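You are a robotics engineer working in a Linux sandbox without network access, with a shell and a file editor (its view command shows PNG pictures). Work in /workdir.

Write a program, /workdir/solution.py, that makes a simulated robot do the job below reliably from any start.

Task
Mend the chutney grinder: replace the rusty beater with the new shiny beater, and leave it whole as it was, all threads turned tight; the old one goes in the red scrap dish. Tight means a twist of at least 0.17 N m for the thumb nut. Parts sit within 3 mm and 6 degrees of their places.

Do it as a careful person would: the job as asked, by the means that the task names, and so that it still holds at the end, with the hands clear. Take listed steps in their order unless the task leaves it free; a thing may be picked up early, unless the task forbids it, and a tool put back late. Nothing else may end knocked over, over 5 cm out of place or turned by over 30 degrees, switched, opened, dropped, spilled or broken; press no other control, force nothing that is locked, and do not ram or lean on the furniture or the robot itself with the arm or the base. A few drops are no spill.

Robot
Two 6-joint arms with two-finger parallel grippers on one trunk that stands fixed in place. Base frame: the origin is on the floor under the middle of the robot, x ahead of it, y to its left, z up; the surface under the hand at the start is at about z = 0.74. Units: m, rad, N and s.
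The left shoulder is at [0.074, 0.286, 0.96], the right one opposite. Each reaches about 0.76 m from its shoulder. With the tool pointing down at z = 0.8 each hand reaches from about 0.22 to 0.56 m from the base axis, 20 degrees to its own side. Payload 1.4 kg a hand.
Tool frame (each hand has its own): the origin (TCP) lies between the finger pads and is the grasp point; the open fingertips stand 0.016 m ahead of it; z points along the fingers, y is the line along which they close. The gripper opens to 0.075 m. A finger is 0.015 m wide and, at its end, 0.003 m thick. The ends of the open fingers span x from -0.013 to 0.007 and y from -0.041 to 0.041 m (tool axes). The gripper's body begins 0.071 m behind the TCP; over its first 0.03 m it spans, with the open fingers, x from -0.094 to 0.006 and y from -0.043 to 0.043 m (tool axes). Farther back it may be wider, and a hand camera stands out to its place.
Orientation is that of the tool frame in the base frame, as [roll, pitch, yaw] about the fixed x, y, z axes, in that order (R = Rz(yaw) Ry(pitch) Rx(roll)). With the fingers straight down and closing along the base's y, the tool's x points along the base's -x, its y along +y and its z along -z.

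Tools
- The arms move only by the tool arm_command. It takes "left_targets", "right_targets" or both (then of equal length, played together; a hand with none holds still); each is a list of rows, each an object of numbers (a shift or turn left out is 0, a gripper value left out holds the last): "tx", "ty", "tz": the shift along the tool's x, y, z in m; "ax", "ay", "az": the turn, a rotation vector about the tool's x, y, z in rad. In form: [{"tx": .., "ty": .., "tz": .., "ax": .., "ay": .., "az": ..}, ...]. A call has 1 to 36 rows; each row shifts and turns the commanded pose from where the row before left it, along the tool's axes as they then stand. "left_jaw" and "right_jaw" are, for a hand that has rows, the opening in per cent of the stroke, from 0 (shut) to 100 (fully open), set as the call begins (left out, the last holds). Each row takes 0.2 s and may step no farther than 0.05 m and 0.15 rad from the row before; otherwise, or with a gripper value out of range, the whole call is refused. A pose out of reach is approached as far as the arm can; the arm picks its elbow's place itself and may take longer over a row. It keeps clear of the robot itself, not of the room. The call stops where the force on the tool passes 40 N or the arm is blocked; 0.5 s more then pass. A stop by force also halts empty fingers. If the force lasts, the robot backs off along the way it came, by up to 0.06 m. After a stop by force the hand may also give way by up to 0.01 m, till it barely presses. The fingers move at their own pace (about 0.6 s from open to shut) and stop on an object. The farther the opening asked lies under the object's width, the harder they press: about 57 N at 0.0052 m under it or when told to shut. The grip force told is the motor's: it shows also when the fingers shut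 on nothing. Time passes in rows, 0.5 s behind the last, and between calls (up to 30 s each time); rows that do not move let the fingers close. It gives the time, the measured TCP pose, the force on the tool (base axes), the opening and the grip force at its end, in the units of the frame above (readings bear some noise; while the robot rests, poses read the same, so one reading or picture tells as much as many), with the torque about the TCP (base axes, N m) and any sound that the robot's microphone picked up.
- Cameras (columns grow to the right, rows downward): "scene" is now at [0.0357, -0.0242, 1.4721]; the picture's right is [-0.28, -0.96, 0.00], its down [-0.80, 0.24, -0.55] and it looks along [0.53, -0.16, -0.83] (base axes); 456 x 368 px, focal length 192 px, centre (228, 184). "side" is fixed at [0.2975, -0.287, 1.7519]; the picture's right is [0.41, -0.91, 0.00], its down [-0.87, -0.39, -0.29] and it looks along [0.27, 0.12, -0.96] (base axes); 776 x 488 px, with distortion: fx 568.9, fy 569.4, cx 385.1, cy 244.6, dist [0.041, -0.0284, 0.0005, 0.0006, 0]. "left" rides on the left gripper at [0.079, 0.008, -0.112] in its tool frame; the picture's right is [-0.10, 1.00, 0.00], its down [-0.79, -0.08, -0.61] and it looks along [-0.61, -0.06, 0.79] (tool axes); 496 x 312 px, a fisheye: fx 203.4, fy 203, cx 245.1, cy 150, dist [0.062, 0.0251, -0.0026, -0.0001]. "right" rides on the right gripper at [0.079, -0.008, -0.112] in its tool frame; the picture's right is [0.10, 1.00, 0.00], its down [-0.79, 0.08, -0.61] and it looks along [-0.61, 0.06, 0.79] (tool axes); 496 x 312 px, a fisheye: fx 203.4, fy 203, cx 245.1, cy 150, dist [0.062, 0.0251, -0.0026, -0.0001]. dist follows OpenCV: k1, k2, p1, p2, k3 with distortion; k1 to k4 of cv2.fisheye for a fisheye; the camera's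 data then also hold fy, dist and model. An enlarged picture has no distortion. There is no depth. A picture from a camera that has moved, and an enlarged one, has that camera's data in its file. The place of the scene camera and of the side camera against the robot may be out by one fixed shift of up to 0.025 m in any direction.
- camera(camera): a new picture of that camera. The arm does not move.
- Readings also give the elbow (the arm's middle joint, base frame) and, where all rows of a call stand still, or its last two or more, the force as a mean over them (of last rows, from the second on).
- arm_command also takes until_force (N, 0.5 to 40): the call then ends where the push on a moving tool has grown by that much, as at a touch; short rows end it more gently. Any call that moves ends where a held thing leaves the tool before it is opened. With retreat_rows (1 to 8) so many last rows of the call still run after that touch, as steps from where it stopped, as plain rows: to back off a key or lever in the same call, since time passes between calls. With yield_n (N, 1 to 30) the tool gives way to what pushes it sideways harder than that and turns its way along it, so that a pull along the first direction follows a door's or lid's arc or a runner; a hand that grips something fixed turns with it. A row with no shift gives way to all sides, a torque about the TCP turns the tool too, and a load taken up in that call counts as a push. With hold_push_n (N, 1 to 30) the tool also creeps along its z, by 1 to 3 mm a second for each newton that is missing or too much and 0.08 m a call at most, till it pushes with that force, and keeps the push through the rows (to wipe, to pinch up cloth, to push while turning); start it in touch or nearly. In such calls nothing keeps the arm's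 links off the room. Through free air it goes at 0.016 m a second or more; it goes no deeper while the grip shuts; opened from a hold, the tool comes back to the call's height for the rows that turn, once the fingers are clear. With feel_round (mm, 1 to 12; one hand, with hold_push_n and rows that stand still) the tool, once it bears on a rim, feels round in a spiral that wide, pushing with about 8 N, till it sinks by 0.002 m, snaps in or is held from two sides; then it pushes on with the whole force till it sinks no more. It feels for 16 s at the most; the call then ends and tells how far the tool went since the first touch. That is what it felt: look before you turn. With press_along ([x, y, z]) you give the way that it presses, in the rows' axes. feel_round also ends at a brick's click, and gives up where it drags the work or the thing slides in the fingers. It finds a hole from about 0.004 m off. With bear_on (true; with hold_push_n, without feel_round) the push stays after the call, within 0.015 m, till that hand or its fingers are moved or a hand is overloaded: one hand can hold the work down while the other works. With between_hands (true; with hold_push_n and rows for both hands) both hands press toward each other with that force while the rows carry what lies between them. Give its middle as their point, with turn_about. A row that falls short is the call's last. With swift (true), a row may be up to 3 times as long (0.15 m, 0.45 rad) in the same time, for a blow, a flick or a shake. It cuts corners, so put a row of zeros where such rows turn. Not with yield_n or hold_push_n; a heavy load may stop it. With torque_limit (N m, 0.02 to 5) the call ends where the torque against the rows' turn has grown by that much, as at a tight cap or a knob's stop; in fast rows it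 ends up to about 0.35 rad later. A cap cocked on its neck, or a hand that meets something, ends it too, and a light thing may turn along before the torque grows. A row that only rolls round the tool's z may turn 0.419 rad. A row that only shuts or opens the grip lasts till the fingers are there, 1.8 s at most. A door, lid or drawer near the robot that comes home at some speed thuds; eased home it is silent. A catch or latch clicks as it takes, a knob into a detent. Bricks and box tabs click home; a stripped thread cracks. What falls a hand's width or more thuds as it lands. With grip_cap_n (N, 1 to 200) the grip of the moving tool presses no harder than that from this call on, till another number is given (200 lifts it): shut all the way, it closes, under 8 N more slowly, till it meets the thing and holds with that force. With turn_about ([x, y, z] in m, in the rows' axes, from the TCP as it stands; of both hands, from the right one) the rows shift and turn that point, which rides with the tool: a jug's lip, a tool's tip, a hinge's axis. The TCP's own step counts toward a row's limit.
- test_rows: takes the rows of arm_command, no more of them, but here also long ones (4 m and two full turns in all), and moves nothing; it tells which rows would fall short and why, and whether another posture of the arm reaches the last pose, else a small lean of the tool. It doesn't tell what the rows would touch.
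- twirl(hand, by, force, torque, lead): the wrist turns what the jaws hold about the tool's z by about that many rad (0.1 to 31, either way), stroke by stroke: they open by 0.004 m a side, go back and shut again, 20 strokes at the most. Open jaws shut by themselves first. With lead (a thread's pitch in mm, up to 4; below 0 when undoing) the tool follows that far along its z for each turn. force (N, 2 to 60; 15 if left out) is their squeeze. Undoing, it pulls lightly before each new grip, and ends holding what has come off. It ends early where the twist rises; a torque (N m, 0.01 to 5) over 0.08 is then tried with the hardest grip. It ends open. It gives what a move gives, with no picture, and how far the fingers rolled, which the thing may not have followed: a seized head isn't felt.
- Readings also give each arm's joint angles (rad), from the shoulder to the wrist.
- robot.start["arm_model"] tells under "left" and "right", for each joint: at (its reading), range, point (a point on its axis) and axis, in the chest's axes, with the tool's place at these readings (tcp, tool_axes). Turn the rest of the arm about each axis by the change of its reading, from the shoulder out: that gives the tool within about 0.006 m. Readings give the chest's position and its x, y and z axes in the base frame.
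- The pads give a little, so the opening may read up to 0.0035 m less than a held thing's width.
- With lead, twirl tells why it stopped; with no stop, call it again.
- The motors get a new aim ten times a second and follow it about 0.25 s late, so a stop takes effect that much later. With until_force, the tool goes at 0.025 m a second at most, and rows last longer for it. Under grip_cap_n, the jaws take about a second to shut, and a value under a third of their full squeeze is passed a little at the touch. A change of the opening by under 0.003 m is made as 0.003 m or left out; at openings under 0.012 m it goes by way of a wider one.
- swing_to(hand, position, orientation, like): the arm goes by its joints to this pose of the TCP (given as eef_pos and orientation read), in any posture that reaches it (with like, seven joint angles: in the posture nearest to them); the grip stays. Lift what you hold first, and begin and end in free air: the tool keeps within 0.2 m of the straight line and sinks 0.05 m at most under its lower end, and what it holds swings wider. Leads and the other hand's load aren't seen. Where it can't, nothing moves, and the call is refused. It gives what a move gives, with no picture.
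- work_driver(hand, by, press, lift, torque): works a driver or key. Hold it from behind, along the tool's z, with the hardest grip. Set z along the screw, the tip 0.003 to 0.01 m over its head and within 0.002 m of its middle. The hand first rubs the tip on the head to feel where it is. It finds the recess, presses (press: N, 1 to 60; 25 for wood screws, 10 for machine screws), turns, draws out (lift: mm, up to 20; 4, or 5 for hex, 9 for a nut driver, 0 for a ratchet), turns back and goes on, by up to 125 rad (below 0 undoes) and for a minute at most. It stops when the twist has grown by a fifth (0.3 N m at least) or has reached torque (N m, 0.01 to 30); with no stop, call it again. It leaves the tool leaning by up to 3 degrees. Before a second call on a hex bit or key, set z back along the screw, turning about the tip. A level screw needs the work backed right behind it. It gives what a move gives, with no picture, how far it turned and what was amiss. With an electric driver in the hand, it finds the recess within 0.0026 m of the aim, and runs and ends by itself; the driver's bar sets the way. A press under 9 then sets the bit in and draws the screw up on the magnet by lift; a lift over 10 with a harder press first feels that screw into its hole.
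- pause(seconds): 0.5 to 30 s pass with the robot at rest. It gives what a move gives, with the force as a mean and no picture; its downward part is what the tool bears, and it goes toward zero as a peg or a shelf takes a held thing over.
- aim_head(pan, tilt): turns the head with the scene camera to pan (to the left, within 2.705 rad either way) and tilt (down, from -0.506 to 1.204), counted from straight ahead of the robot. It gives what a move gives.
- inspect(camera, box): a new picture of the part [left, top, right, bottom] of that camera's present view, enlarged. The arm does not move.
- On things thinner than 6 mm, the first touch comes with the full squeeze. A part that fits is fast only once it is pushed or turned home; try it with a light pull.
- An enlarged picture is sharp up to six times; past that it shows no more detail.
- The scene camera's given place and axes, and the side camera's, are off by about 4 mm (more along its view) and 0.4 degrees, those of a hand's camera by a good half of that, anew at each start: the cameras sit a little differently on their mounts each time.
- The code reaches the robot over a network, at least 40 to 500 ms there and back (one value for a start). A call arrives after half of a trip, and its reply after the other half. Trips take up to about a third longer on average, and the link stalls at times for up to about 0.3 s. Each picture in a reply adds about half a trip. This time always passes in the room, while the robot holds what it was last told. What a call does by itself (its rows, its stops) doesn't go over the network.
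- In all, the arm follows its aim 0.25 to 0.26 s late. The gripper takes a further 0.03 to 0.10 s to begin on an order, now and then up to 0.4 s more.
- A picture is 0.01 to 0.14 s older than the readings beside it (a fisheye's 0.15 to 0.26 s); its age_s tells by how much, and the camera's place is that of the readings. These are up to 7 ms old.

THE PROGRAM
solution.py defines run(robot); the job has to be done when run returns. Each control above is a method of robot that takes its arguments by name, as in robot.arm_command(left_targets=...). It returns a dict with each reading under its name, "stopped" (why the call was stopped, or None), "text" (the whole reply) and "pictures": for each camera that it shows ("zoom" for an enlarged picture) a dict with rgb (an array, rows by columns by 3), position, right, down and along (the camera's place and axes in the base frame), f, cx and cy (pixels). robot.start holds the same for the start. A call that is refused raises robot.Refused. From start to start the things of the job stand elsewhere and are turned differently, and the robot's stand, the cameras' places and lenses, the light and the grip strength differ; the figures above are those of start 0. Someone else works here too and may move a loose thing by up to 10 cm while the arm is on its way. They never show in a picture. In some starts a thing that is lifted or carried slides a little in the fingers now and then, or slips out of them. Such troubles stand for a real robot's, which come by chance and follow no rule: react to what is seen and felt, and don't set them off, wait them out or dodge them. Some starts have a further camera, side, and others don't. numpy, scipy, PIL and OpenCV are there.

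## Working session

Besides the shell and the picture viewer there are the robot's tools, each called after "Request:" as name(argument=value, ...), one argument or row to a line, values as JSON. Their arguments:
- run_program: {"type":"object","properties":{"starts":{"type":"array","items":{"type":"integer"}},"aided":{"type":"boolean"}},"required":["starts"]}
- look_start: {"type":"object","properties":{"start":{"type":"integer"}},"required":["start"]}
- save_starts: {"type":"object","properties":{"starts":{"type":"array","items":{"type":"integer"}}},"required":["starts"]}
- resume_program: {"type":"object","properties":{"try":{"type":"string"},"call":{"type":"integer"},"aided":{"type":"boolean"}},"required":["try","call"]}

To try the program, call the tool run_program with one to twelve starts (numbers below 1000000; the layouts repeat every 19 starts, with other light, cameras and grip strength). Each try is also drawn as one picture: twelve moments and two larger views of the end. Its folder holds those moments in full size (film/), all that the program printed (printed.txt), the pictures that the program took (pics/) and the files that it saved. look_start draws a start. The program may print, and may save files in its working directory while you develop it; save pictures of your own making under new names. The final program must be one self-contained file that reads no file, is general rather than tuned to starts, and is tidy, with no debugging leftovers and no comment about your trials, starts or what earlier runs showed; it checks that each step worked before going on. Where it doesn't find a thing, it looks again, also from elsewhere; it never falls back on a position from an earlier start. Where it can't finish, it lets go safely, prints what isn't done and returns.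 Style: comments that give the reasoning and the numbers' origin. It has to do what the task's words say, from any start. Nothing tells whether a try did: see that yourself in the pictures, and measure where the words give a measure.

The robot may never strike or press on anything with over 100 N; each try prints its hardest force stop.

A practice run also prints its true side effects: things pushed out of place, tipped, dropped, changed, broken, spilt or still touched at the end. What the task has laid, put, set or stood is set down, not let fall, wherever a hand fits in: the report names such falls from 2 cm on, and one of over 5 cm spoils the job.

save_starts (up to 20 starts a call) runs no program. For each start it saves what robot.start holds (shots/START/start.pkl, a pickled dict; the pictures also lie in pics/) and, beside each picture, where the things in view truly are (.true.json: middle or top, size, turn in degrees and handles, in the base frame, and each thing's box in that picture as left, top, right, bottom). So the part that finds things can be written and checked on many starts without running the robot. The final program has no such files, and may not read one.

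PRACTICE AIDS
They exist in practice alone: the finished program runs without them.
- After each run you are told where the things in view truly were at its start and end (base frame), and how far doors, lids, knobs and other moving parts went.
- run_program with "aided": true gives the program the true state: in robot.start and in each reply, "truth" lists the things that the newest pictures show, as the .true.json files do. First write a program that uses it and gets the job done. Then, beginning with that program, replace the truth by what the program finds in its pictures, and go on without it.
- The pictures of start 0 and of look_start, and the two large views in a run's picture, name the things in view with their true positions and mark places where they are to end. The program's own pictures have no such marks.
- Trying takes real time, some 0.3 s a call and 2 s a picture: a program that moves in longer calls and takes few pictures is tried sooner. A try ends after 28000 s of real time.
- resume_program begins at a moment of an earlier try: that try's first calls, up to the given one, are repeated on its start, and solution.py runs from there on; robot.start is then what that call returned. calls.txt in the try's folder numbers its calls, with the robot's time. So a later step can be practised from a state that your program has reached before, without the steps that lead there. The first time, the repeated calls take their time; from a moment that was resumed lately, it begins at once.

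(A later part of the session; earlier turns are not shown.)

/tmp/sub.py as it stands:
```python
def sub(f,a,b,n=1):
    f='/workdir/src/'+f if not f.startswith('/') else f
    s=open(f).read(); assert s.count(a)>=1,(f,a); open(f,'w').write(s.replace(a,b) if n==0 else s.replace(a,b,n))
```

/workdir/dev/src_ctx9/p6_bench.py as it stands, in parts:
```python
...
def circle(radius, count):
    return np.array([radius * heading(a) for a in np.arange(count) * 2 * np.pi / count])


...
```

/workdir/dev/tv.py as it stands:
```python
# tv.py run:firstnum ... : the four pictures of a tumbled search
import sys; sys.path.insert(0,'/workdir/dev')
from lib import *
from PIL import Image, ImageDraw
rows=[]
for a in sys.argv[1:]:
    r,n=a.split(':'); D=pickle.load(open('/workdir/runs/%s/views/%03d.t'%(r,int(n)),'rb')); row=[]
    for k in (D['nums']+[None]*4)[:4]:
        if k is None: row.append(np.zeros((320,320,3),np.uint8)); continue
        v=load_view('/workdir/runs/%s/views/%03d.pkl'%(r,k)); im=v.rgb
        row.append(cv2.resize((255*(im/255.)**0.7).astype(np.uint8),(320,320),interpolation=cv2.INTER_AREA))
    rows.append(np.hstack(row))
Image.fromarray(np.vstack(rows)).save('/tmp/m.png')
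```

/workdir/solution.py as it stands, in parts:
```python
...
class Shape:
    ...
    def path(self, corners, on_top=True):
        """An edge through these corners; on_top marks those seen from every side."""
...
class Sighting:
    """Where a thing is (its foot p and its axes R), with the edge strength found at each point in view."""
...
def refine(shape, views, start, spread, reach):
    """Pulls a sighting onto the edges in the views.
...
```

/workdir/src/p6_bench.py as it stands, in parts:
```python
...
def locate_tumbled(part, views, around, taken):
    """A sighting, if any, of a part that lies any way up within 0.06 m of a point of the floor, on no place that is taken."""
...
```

```bash
cd /workdir && for s in 0 1 2 3 4 5 6 7 8 9 10 11; do echo "== $s"; grep -E "^(TUM|PLAN|NOTE DROP|NOTE the)" runs/057_start$s/out.txt | sed -E 's/^PLAN.*yaw/PLAN yaw/; s/ room.*pinch/ pinch/' | cut -c1-130 | head -18; done; python3 dev/tv.py 057_start8:40 057_start8:48
```

```text
== 0
NOTE DROP thumb nut 0.15 [ 0.4107 -0.1119  0.8914] 0.02385280858368368
NOTE the thumb nut slipped out of the fingers
TUM thumb nut v42 IN [ 0.4058 -0.1128  0.795 ] tilt 1 fit 0.81 true [0.407, -0.108, 0.795] 0 [-1. -5.  0.]
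PLAN yaw 1.27 lean 0.10 side -0.00 w 0.0226 pinch 3.0
TUM thumb nut v49 out [ 0.3664 -0.3711  0.7529] tilt 0 fit 0.88 true [0.366, -0.365, 0.753] 0 [ 0. -6. -0.]
== 1
NOTE DROP thumb nut 0.18 [ 0.4063 -0.1102  0.8907] 0.02085833298520359
NOTE the thumb nut slipped out of the fingers
TUM thumb nut v41 IN [ 0.4026 -0.1228  0.7969] tilt 6 fit 0.80 true [0.406, -0.125, 0.796] 6 [-3.  2.  1.]
PLAN yaw 1.37 lean -0.00 side 0.04 w 0.0227 pinch 4.1
TUM thumb nut v48 out [ 0.3602 -0.3148  0.7528] tilt 0 fit 0.84 true [0.364, -0.316, 0.753] 0 [-4.  1. -0.]
== 2
NOTE DROP thumb nut 0.95 [ 0.4394 -0.0978  0.9025] 0.027118117417396167
NOTE the thumb nut slipped out of the fingers
TUM thumb nut v62 IN [ 0.4409 -0.0886  0.8022] tilt 90 fit 0.61 true [0.444, -0.089, 0.798] 90 [-3.  0.  4.]
PLAN yaw 0.37 lean 0.10 side -0.00 w 0.0252 pinch -1.4
TUM thumb nut v69 out [ 0.3886 -0.2628  0.7582] tilt 90 fit 0.60 true [0.389, -0.263, 0.756] 90 [-0.  0.  2.]
PLAN yaw -1.50 lean 0.70 side -0.18 w 0.0229 pinch 168.1
TUM thumb nut v74 out [ 0.4455 -0.2432  0.7583] tilt 89 fit 0.71 true [0.448, -0.244, 0.756] 90 [-2.  1.  2.]
PLAN yaw -1.57 lean -0.00 side -0.00 w 0.0269 pinch 197.5
TUM thumb nut v81 out [ 0.4063 -0.2705  0.7588] tilt 90 fit 0.66 true [0.407, -0.271, 0.756] 90 [-1.  1.  3.]
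PLAN yaw -0.37 lean 0.60 side 0.00 w 0.0274 pinch 188.8
TUM thumb nut v88 out [ 0.424  -0.2687  0.7546] tilt 1 fit 0.80 true [0.425, -0.27, 0.753] 0 [-1.  1.  2.]
== 3
NOTE DROP collar 0.25 [ 0.4098 -0.116   0.8915] 0.030559852065421774
NOTE the collar slipped out of the fingers
TUM collar v47 IN [ 0.4112 -0.1151  0.7918] tilt 177 fit 0.78 true [0.413, -0.116, 0.791] 0 [-2.  1.  1.]
PLAN yaw 1.57 lean 0.10 side 0.00 w 0.0192 pinch 3.7
TUM collar v54 out [ 0.4092 -0.2641  0.7496] tilt 1 fit 0.82 true [0.41, -0.264, 0.749] 0 [-1. -0.  1.]
== 4
NOTE DROP thumb nut 0.9 [ 0.3758 -0.1232  0.9005] 0.046189060459758416
NOTE the thumb nut slipped out of the fingers
TUM thumb nut v60 IN [ 0.3782 -0.0929  0.8008] tilt 89 fit 0.67 true [0.38, -0.092, 0.798] 90 [-2. -1.  3.]
PLAN yaw 0.07 lean -0.00 side -0.00 w 0.0267 pinch 1.7
TUM thumb nut v67 out [ 0.3288 -0.2585  0.7528] tilt 1 fit 0.86 true [0.33, -0.257, 0.753] 0 [-1. -1. -0.]
== 5
NOTE DROP thumb nut 0.2 [ 0.4047 -0.105   0.8921] 0.02129531513730134
NOTE the thumb nut slipped out of the fingers
TUM thumb nut v40 IN [ 0.4145 -0.0861  0.7952] tilt 0 fit 0.00 true [0.418, -0.11, 0.798] 90 [-4. 24. -3.]
TUM thumb nut v44 out [ 0.3948 -0.1244  0.749 ] tilt 0 fit 0.00 true [0.418, -0.11, 0.798] 90 [-23. -14. -49.]
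TUM thumb nut v48 IN [ 0.4176 -0.1195  0.8004] tilt 90 fit 0.60 true [0.419, -0.11, 0.798] 90 [-1. -9.  2.]
PLAN yaw 1.72 lean -0.00 side -0.00 w 0.0267 pinch 4.3
TUM thumb nut v55 out [ 0.3256 -0.2695  0.7569] tilt 90 fit 0.68 true [0.325, -0.258, 0.756] 90 [  1. -11.   1.]
PLAN yaw -1.12 lean 0.90 side 0.00 w 0.0235 pinch 185.2
TUM thumb nut v60 out [ 0.3912 -0.2975  0.7569] tilt 90 fit 0.72 true [0.391, -0.287, 0.756] 90 [  0. -10.   1.]
PLAN yaw -0.07 lean 0.90 side -0.00 w 0.0245 pinch 209.0
TUM thumb nut v67 out [ 0.3187 -0.2766  0.753 ] tilt 1 fit 0.85 true [0.318, -0.265, 0.753] 0 [  1. -12.   0.]
== 6
NOTE DROP thumb nut 0.22 [ 0.4062 -0.1211  0.8906] 0.037819100698076896
NOTE the thumb nut slipped out of the fingers
TUM thumb nut v40 IN [ 0.4155 -0.1137  0.797 ] tilt 1 fit 0.79 true [0.418, -0.112, 0.795] 0 [-2. -2.  2.]
PLAN yaw 1.56 lean 0.10 side 0.01 w 0.0229 pinch 4.1
TUM thumb nut v47 out [ 0.3637 -0.2661  0.7529] tilt 1 fit 0.79 true [0.366, -0.264, 0.753] 0 [-2. -2. -0.]
== 7
NOTE DROP thumb nut 0.15 [ 0.4053 -0.1045  0.8903] 0.02010764164133329
NOTE the thumb nut slipped out of the fingers
TUM thumb nut v40 IN [ 0.4212 -0.1167  0.8011] tilt 90 fit 0.63 true [0.425, -0.123, 0.798] 90 [-4.  6.  3.]
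PLAN yaw 1.72 lean -0.00 side -0.00 w 0.0275 pinch 2.0
TUM thumb nut v47 out [ 0.3203 -0.2631  0.7579] tilt 90 fit 0.66 true [0.323, -0.268, 0.756] 90 [-3.  5.  2.]
PLAN yaw -0.67 lean 0.70 side 0.00 w 0.0262 pinch 193.5
TUM thumb nut v54 out [ 0.3153 -0.2576  0.7529] tilt 1 fit 0.86 true [0.317, -0.263, 0.753] 0 [-2.  5. -0.]
== 8
NOTE DROP thumb nut 0.2 [ 0.4029 -0.1052  0.8915] 0.02010884006668656
NOTE the thumb nut slipped out of the fingers
TUM thumb nut v40 IN [ 0.4131 -0.0878  0.7956] tilt 0 fit 0.00 true [0.404, -0.124, 0.798] 90 [ 9. 36. -2.]
TUM thumb nut v44 out [ 0.3922 -0.1232  0.749 ] tilt 0 fit 0.00 true [0.404, -0.124, 0.798] 90 [-12.   1. -49.]
TUM thumb nut v48 IN [ 0.4131 -0.0878  0.7956] tilt 0 fit 0.00 true [0.404, -0.124, 0.798] 90 [ 9. 36. -2.]
TUM thumb nut v52 out [ 0.3922 -0.1232  0.749 ] tilt 0 fit 0.00 true [0.404, -0.124, 0.798] 90 [-12.   1. -49.]
TUM thumb nut v56 out [ 0.2922 -0.1232  0.749 ] tilt 0 fit 0.00 true [0.404, -0.124, 0.798] 90 [-112.    1.  -49.]
TUM thumb nut v60 out [ 0.4922 -0.1232  0.749 ] tilt 0 fit 0.00 true [0.404, -0.124, 0.798] 90 [ 88.   1. -49.]
TUM thumb nut v64 out [ 0.3922 -0.2232  0.753 ] tilt 0 fit 0.00 true [0.404, -0.124, 0.798] 90 [-12. -99. -45.]
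TUM thumb nut v68 out [ 0.3922 -0.0232  0.749 ] tilt 0 fit 0.00 true [0.404, -0.124, 0.798] 90 [-12. 101. -49.]
TUM thumb nut v72 out [ 0.2922 -0.2232  0.753 ] tilt 0 fit 0.00 true [0.404, -0.124, 0.798] 90 [-112.  -99.  -45.]
TUM thumb nut v76 out [ 0.2922 -0.0232  0.749 ] tilt 0 fit 0.00 true [0.404, -0.124, 0.798] 90 [-112.  101.  -49.]
TUM thumb nut v79 out [ 0.4922 -0.2232  0.753 ] tilt 0 fit 0.00 true [0.404, -0.124, 0.798] 90 [ 88. -99. -45.]
TUM thumb nut v83 out [ 0.4922 -0.0232  0.749 ] tilt 0 fit 0.00 true [0.404, -0.124, 0.798] 90 [ 88. 101. -49.]
TUM thumb nut v87 out [ 0.3922 -0.3232  0.753 ] tilt 0 fit 0.00 true [0.404, -0.124, 0.798] 90 [ -12. -199.  -45.]
== 9
NOTE DROP thumb nut 0.17 [ 0.4091 -0.105   0.89  ] 0.017625061454153344
NOTE the thumb nut slipped out of the fingers
TUM thumb nut v40 IN [ 0.4109 -0.1184  0.7956] tilt 179 fit 0.89 true [0.413, -0.126, 0.795] 180 [-2.  8.  1.]
PLAN yaw 1.52 lean -0.00 side 0.01 w 0.023 pinch 4.6
TUM thumb nut v47 out [ 0.3873 -0.2505  0.7529] tilt 180 fit 0.69 true [0.389, -0.257, 0.753] 180 [-2.  6. -0.]
PLAN yaw 0.67 lean 0.90 side -0.00 w 0.023 pinch 180.5
TUM thumb nut v52 out [ 0.3865 -0.2488  0.753 ] tilt 180 fit 0.73 true [0.388, -0.256, 0.753] 180 [-2.  7.  0.]
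PLAN yaw 0.67 lean 0.90 side 0.00 w 0.0229 pinch 178.7
TUM thumb nut v59 out [ 0.3701 -0.2961  0.753 ] tilt 0 fit 0.00 true [0.37, -0.306, 0.756] 90 [ 0. 10. -3.]
TUM thumb nut v63 out [ 0.3701 -0.3961  0.753 ] tilt 0 fit 0.00 true [0.37, -0.306, 0.756] 90 [  0. -90.  -3.]
TUM thumb nut v67 out [ 0.3679 -0.2992  0.7589] tilt 89 fit 0.59 true [0.37, -0.306, 0.756] 90 [-2.  7.  3.]
PLAN yaw 0.82 lean 0.80 side -0.00 w 0.0234 pinch 229.4
TUM thumb nut v74 out [ 0.3693 -0.2574  0.7534] tilt 1 fit 0.75 true [0.371, -0.264, 0.753] 0 [-2.  7.  0.]
== 10
NOTE DROP thumb nut 0.2 [ 0.4005 -0.1013  0.8908] 0.02031503843057391
NOTE the thumb nut slipped out of the fingers
TUM thumb nut v40 IN [ 0.4013 -0.1115  0.8002] tilt 90 fit 0.64 true [0.404, -0.116, 0.798] 90 [-3.  5.  2.]
PLAN yaw 1.27 lean -0.00 side -0.00 w 0.0276 pinch 2.1
TUM thumb nut v47 out [ 0.308  -0.2586  0.7578] tilt 90 fit 0.65 true [0.313, -0.263, 0.756] 90 [-5.  4.  2.]
PLAN yaw -0.82 lean 0.80 side -0.09 w 0.0227 pinch 184.6
TUM thumb nut v54 out [ 0.3142 -0.2638  0.7531] tilt 1 fit 0.76 true [0.318, -0.268, 0.753] 0 [-4.  4.  0.]
== 11
NOTE DROP collar 0.2 [ 0.3988 -0.1169  0.8912] 0.027151098753729133
NOTE the collar slipped out of the fingers
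TUM collar v45 IN [ 0.4131 -0.1213  0.792 ] tilt 176 fit 0.78 true [0.416, -0.121, 0.791] 180 [-3. -0.  1.]
PLAN yaw 1.72 lean 0.10 side -0.00 w 0.0192 pinch 3.5
TUM collar v52 out [ 0.353  -0.2672  0.7497] tilt 1 fit 0.84 true [0.356, -0.266, 0.749] 180 [-3. -1.  1.]
```

```bash
cd /workdir && cat src/head.txt && grep -n "def find_tumbled" -A48 src/p8_job.py src/p6_bench.py | head -150
```

```text
"""Mends the chutney grinder: the rusty beater comes out, the shiny one goes in.

Inside the jar a stud carries the beater, a collar and a thumb nut, all under a snap-on lid.

1. Each hand photographs the bench from a dozen poses. That shows how far the true hand is from
   the motors' readings, and where the jar, the tray, the scrap dish and the shiny beater are.
2. The jar is slid to where both arms reach it, and the left hand holds it by the handle.
3. The right hand lays lid, nut and collar on the tray, puts the rusty beater in the dish, and
   builds the grinder up again round the shiny one.
4. The jar is slid back to where it stood.

Things are found by fitting their known edges to the hand cameras' pictures. Each is looked at
again from just above before it is taken, and again in the fingers before it is set anywhere.
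Units are metres, radians and newtons; p is a place and R a matrix of axes, both in the base frame.
"""
src/p6_bench.py:498:    def find_tumbled(self, part):
src/p6_bench.py-499-        """Searches outward from where the part was last known; what is near the open jar is likely to be in it."""
src/p6_bench.py-500-        bench, last = self.bench, part.at.p
src/p6_bench.py-501-        places = [at_height(p, bench.level(p)) for p in bench.patches(last)[:16]]
src/p6_bench.py-502-        if bench.holder:
src/p6_bench.py-503-            places.insert(int(flat_distance(last, bench.stud.at.p) / 0.07), bench.stud.at.p - FLANGE_HEIGHT * UP)
src/p6_bench.py-504-        part.lost = True
src/p6_bench.py-505-        if not any(self.sight_tumbled(part, around) for around in places[:2] + places):
src/p6_bench.py-506-            raise Failed(f"the {part.name} is nowhere to be seen")
src/p6_bench.py-507-
src/p6_bench.py-508-    def check_hold(self):
src/p6_bench.py-509-        """Measures how the held part sits in the fingers, for it may have slid. False if it doesn't show."""
src/p6_bench.py-510-        part, guess = self.held, self.held_at()
src/p6_bench.py-511-        view = self.look(guess.p + guess.R[:, 2] * part.height / 2, part.radius + 0.012)
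src/p6_bench.py-512-        view.covers = gripper_solids(self.width)
src/p6_bench.py-513-        found = measure_hold(part.loose_shape, view, guess)
src/p6_bench.py-514-        log_sighting(self, part, view, [found], guess)  # DEV
src/p6_bench.py-515-        if found.fit > SURE:
src/p6_bench.py-516-            p, R = view.tool
src/p6_bench.py-517-            self.hold = Sighting((found.p - p) @ R, R.T @ found.R)
src/p6_bench.py-518-        return found.fit > SURE
src/p6_bench.py-519-
src/p6_bench.py-520-    # ------------------------------------------------------------ taking hold and letting go
src/p6_bench.py-521-
src/p6_bench.py-522-    def plan_grasp(self, part, leans, yaws=None, dearest=np.inf):
src/p6_bench.py-523-        azimuth = self.azimuth(part.at.p)
src/p6_bench.py-524-        plans = [Plan(cost + 0.3 * abs(lean - leans[0]), *grasp_pose(point, yaw, lean), (point, width))
src/p6_bench.py-525-                 for cost, point, yaw, width in part.holds(azimuth) for lean in leans
src/p6_bench.py-526-                 if cost <= dearest and (yaws is None or abs(wrap(yaw - np.mean(yaws))) <= np.ptp(yaws) / 2)]
src/p6_bench.py-527-        return self.best_of(plans, part.width + 0.016, [part])
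src/p6_bench.py-528-
src/p6_bench.py-529-    def plan_tumbled_grasp(self, part, missed):
src/p6_bench.py-530-        """On the bench, prefers a hold by which the hand, leaning from -0.55 to 0.9 rad, can turn the part upright.
src/p6_bench.py-531-
src/p6_bench.py-532-        The jar's mouth hardly lets the fingers down to its floor, so there the hold with most room is best.
src/p6_bench.py-533-        A hold within 0.3 rad of one that has missed comes dearer.
src/p6_bench.py-534-        """
src/p6_bench.py-535-        bench, axis, in_bowl, plans = self.bench, part.at.R[:, 2], self.bench.in_bowl(part.middle), []
src/p6_bench.py-536-        uprights = np.array([down(0, lean)[2] for lean in np.linspace(-0.55, 0.9, 15)])
src/p6_bench.py-537-        lowest = 0.0015 + (bench.stud.at.p[2] if in_bowl else bench.level(part.middle))     # for the fingertips
src/p6_bench.py-538-        for (z, across, width), lean in product(part.tumbled_holds(), np.arange(-6, 10) * 0.1):
src/p6_bench.py-539-            point, across = part.at.p + z * axis, part.at.R @ across
src/p6_bench.py-540-            R = rot_z(np.arctan2(-across[0], across[1])) @ rot_x(np.arcsin(np.clip(across[2], -1, 1))) @ down(0, lean)
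src/p6_bench.py-541-            # The fingertips go 4 mm past the point; short of it, they would ride up over a round side.
src/p6_bench.py-542-            p, fingers = point - R @ (0.001, 0, 0.0105), finger_points(width + TIGHT, 36) @ R.T
src/p6_bench.py-543-            p[2] = max(p[2], lowest - fingers[:, 2].min())
src/p6_bench.py-544-            cost = 0.5 * np.arccos(np.clip((uprights @ (axis @ R)).max(), -1, 1)) + 0.3 * abs(across[2])
src/p6_bench.py-545-            pinch = bench.pinch(p + np.r_[fingers, body_points(width + TIGHT) @ R.T]) if in_bowl else 0
src/p6_bench.py-546-            # The held jar gives way by 7 mm to some 20 N. The hand has to be able to come straight down.
```

```bash
cd /workdir && cat dev/final.sh && wc -l src/*.py
```

```text
#!/bin/bash
cd /workdir; cat src/head.txt src/p[0-9]*.py | grep -v '# DEV$' | python3 -c "import sys;sys.stdout.write(sys.stdin.read().rstrip()+'\n')" > solution.py
python3 -m pyflakes solution.py; python3 -c "import ast;ast.parse(open('/workdir/solution.py').read())"; wc solution.py; grep -n "dbg\|log_\|DEV" solution.py
   193 src/p1_geom.py
   196 src/p2_calib.py
   233 src/p3_arm.py
   263 src/p4_sight.py
    86 src/p5_shapes.py
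   624 src/p6_bench.py
    40 src/p7_moves.py
   661 src/p8_job.py
    13 src/p9_run.py
  2309 total
```

```bash
cd /workdir && sed -n 455,507p src/p6_bench.py
```

```text
        return self.overlook(thing.middle, thing.radius + 0.01) and self.sight(thing, within)

    def find(self, thing):
        """Looks where the thing was last known, then searches the bench outward from there."""
        patches = self.bench.patches(thing.at.p)
        if thing.in_jar:
            if any(self.overlook(thing.middle, thing.radius, bearing) and self.sight(thing) for bearing in (0, -0.6, 0.6)):
                return
            raise Failed(f"the {thing.name} is not in its place")
        thing.lost = True
        if self.view(thing):
            return
        for patches, bearing in ((patches[:9], 0.0), (patches[:9], -1.2), (patches[9:], 0.0)):
            for p in patches:
                p = at_height(p, self.bench.level(p) if isinstance(thing, Part) else TABLE_Z)
                if self.overlook(p + thing.height / 2 * UP, thing.radius + 0.05, bearing):
                    if self.sight(thing, 0.06, p) and self.view(thing):
                        return
                    thing.lost = True
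        raise Failed(f"the {thing.name} is nowhere to be seen")

    def sight_tumbled(self, part, around):
        """Looks from four sides for a part that lies any way up round this point of the bench or of the jar's floor."""
        bench, shape, views = self.bench, part.loose_shape, []
        mouth = at_height(around, bench.jar.at.p[2] + RIM) if bench.in_bowl(around) else None
        for bearing in (1.2, 0.0, -0.6, -1.2):
            with suppress(Failed):      # the other arm may be in the way of a side
                if self.overlook(around + 0.012 * UP, 0.05, bearing, mouth):
                    views.append(self.look(around + 0.012 * UP, 0.065))
                    views[-1].mouth = mouth
        if not views:
            return False
        found = locate_tumbled(part, views, around, [other.middle for other in bench.parts if other.at and other is not part])
        log_tumbled(self, part, views, around, found)  # DEV
        if found is None:
            return False
        if part is bench.collar and found.tilt > np.pi / 2:     # its ends are alike
            found = Sighting(found.p + part.height * found.R[:, 2], found.R @ rot_x(np.pi))
        on_stud = bench.in_bowl(found.p) and flat_distance(found.p, bench.stud.at.p) < 0.004 and found.tilt < 0.15
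        part.lost, part.tumbled = False, not on_stud and (found.tilt > 0.15 or found.p[2] > bench.level(found.p) + 0.006)
        part.put(found.p, found.R if part.tumbled else rot_z(found.yaw), on_stud)
        return True

    def find_tumbled(self, part):
        """Searches outward from where the part was last known; what is near the open jar is likely to be in it."""
        bench, last = self.bench, part.at.p
        places = [at_height(p, bench.level(p)) for p in bench.patches(last)[:16]]
        if bench.holder:
            places.insert(int(flat_distance(last, bench.stud.at.p) / 0.07), bench.stud.at.p - FLANGE_HEIGHT * UP)
        part.lost = True
        if not any(self.sight_tumbled(part, around) for around in places[:2] + places):
            raise Failed(f"the {part.name} is nowhere to be seen")
```

```bash
cd /workdir && python3 - <<'E'
import sys; sys.path.insert(0,'dev')
from sub import sub
sub('p6_bench.py','''        """Searches outward from where the part was last known; what is near the open jar is likely to be in it."""
''','''        """Searches outward from where the part was last known; what is near the open jar is likely to be in it.

        A part on its side shows few edges and is easily missed, so the two likeliest places get three looks.
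        """
''')
sub('p6_bench.py','for around in places[:2] + places):','for around in 2 * places[:2] + places):')
E
dev/final.sh; python3 dev/unused.py; cp solution.py dev/final_c.py; rm -f dev/resume.txt dev/stop.txt; grep -n "open(\|pickle\|np.load\|imread\|truth" solution.py; (time timeout 500 python3 dev/mock.py 0) 2>&1 | tail -15
```

```text
  2303  14350 115443 solution.py
never read: ['_', 'run', 'score']
search {'score'}
holds {'azimuth'}
sight_tumbled {'shape'}
undefined: set()
long lines: [(1194, 126), (1208, 127), (1212, 133), (1464, 126)]
0 |1 G[L0.50 r0.6 m0.33 c57] P[L0.50 r0.0 m1.08 c19] |2 jar:rf0.00 |3 vis:jar0.55 |4 G[L0.00 r-1.4 m0.42 c39] P[L0.00 r0.3 m0.59 c11] |5 P[L0.00 r0.0 m0.97 c17] |6 G[L0.30 r-0.8 m0.89 c9] P[L0.30 r0.0 m0.93 c19] |7 G[L0.38 r0.2 m1.16 c4] P[L0.60 r0.0 m0.31 c14 fall2] worst 0.14 0.10 t297 looks25 cpu2

real	0m3.097s
user	0m3.150s
sys	0m0.080s
python3.13: No module named pyflakes
```

```bash
cd /workdir && python3 - <<'E'
import sys; sys.path.insert(0,'dev')
from sub import sub
sub('p6_bench.py','bench, shape, views = self.bench, part.loose_shape, []','bench, views = self.bench, []')
E
dev/final.sh 2>/dev/null; awk 'length>125{print NR": "$0}' solution.py; grep -n "score" solution.py | head -20; grep -n -i "trial\|earlier run\|start [0-9]\|run 0\|experiment" solution.py
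```

```text
  2303  14348 115418 solution.py
1194:     """A sighting, if any, of a part that lies any way up within 0.06 m of a point of the floor, on no place that is taken."""
1208:         return list(filter(possible, (refine(shape, views, at, [0.003] * 3 + [0.15] * 3, 3 * shape.spacing) for at in starts)))
1212:         beside = (refine(shape, views, Sighting(at.p + shift, at.R), [0.001] * 3 + [0.02] * 3, 0.001) for shift in circle(0.008, 12))
1464:         found = locate_tumbled(part, views, around, [other.middle for other in bench.parts if other.at and other is not part])
844:    scores = np.zeros((len(yaws), len(sheet.y), len(sheet.x)), np.float32)
848:        for score, yaw in zip(scores, yaws):
853:                score += cv2.filter2D(np.ascontiguousarray(part(edges)), -1, np.ascontiguousarray(part(pattern)),
855:    peaks = np.argwhere(scores == ndimage.maximum_filter(scores, (3, 5, 5), mode=("wrap", "nearest", "nearest")))
856:    peaks = peaks[np.argsort(-scores[tuple(peaks.T)])[:count]]
880:        scores = 0
886:            scores = scores + windows[ways, y, x].sum(0).ravel()[cells]
887:        turns[scores > best], best = R, np.maximum(best, scores)
```

```bash
cd /workdir && sed -n 1192,1222p solution.py; awk 'length>120' solution.py | wc -l
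```

```text
def locate_tumbled(part, views, around, taken):
    """A sighting, if any, of a part that lies any way up within 0.06 m of a point of the floor, on no place that is taken."""
    shape, sheet = part.loose_shape, Sheet(around - 0.06, around + 0.06, 0.002)
    # Its size in the pictures changes with its height, so the search goes by layers of 14 mm.
    layers = [np.reshape([sheet.points(around[2] + low + rise) for rise in np.arange(7) * 0.002], (-1, 3))
              for low in (0.004, 0.018, 0.038)]

    def middle(at):
        return at.p + part.height / 2 * at.R[:, 2]

    def possible(at):
        lowest = at.p[2] + (part.outline @ at.R[2]).min()
        return lowest > around[2] - 0.006 and all(np.linalg.norm(middle(at) - p) > 0.0125 for p in taken)

    def refined(starts):
        return list(filter(possible, (refine(shape, views, at, [0.003] * 3 + [0.15] * 3, 3 * shape.spacing) for at in starts)))

    def stands_out(at):
        """With so many ways to lie, rims and clutter fit too; but they fit within 0.1 as well 8 mm further on."""
        beside = (refine(shape, views, Sighting(at.p + shift, at.R), [0.001] * 3 + [0.02] * 3, 0.001) for shift in circle(0.008, 12))
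        return at.fit > SURE and all(other.fit < at.fit - 0.17 for other in beside)

    # The place is found more surely than the turn: the ends look alike, and the knurl's ridges like rims.
    turns = np.concatenate([Rotation.create_group(solid).as_matrix() for solid in "OI"])
    for guesses in zip(*(search_tumbled(shape, views, places, count=4) for places in layers)):
        found = refined(Sighting(middle(at) - part.height / 2 * R[:, 2], R) for at in guesses for R in at.R @ turns)
        found += refined([strongest(found)] if found else [])
        for at in filter(stands_out, sorted(found, key=lambda at: -at.evidence)):
            return at
    return None
16
```

```bash
cd /workdir && python3 - <<'E'
import sys; sys.path.insert(0,'dev')
from sub import sub
sub('p6_bench.py','"""A sighting, if any, of a part that lies any way up within 0.06 m of a point of the floor, on no place that is taken."""','"""A sighting, if any, of a part lying any way up within 0.06 m of a point of the floor, off the places taken."""')
sub('p6_bench.py','''        return list(filter(possible, (refine(shape, views, at, [0.003] * 3 + [0.15] * 3, 3 * shape.spacing) for at in starts)))
''','''        fits = (refine(shape, views, at, [0.003] * 3 + [0.15] * 3, 3 * shape.spacing) for at in starts)
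        return list(filter(possible, fits))
''')
sub('p6_bench.py','''        beside = (refine(shape, views, Sighting(at.p + shift, at.R), [0.001] * 3 + [0.02] * 3, 0.001) for shift in circle(0.008, 12))
''','''        beside = (refine(shape, views, Sighting(at.p + shift, at.R), [0.001] * 3 + [0.02] * 3, 0.001)
                  for shift in circle(0.008, 12))
''')
sub('p6_bench.py','''        found = locate_tumbled(part, views, around, [other.middle for other in bench.parts if other.at and other is not part])
''','''        taken = [other.middle for other in bench.parts if other.at and other is not part]
        found = locate_tumbled(part, views, around, taken)
''')
E
dev/final.sh 2>/dev/null; python3 dev/unused.py; python3 dev/mock.py 0 | cut -c1-200; cp solution.py dev/final_c.py; tail -15 solution.py
```

```text
  2306  14351 115469 solution.py
never read: ['_', 'run', 'score']
search {'score'}
holds {'azimuth'}
undefined: set()
long lines: []
0 |1 G[L0.50 r0.6 m0.33 c57] P[L0.50 r0.0 m1.08 c19] |2 jar:rf0.00 |3 vis:jar0.55 |4 G[L0.00 r-1.4 m0.42 c39] P[L0.00 r0.3 m0.59 c11] |5 P[L0.00 r0.0 m0.97 c17] |6 G[L0.30 r-0.8 m0.89 c9] P[L0.30 r0.0
        for hand in (self.left, self.right):
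            hand.park()


def run(robot):
    job = Job(robot)
    steps = job.steps()
    for done, (_, step) in enumerate(steps):
        try:
            job.attempt(step)
        except (Failed, robot.Refused, np.linalg.LinAlgError) as trouble:
            job.let_go_safely()
            print(f"Stopped because {trouble}. Not done: {'; '.join(what for what, _ in steps[done:])}.")
            return
    print("The grinder has its new beater and is shut again; the rusty beater lies in the scrap dish.")
```

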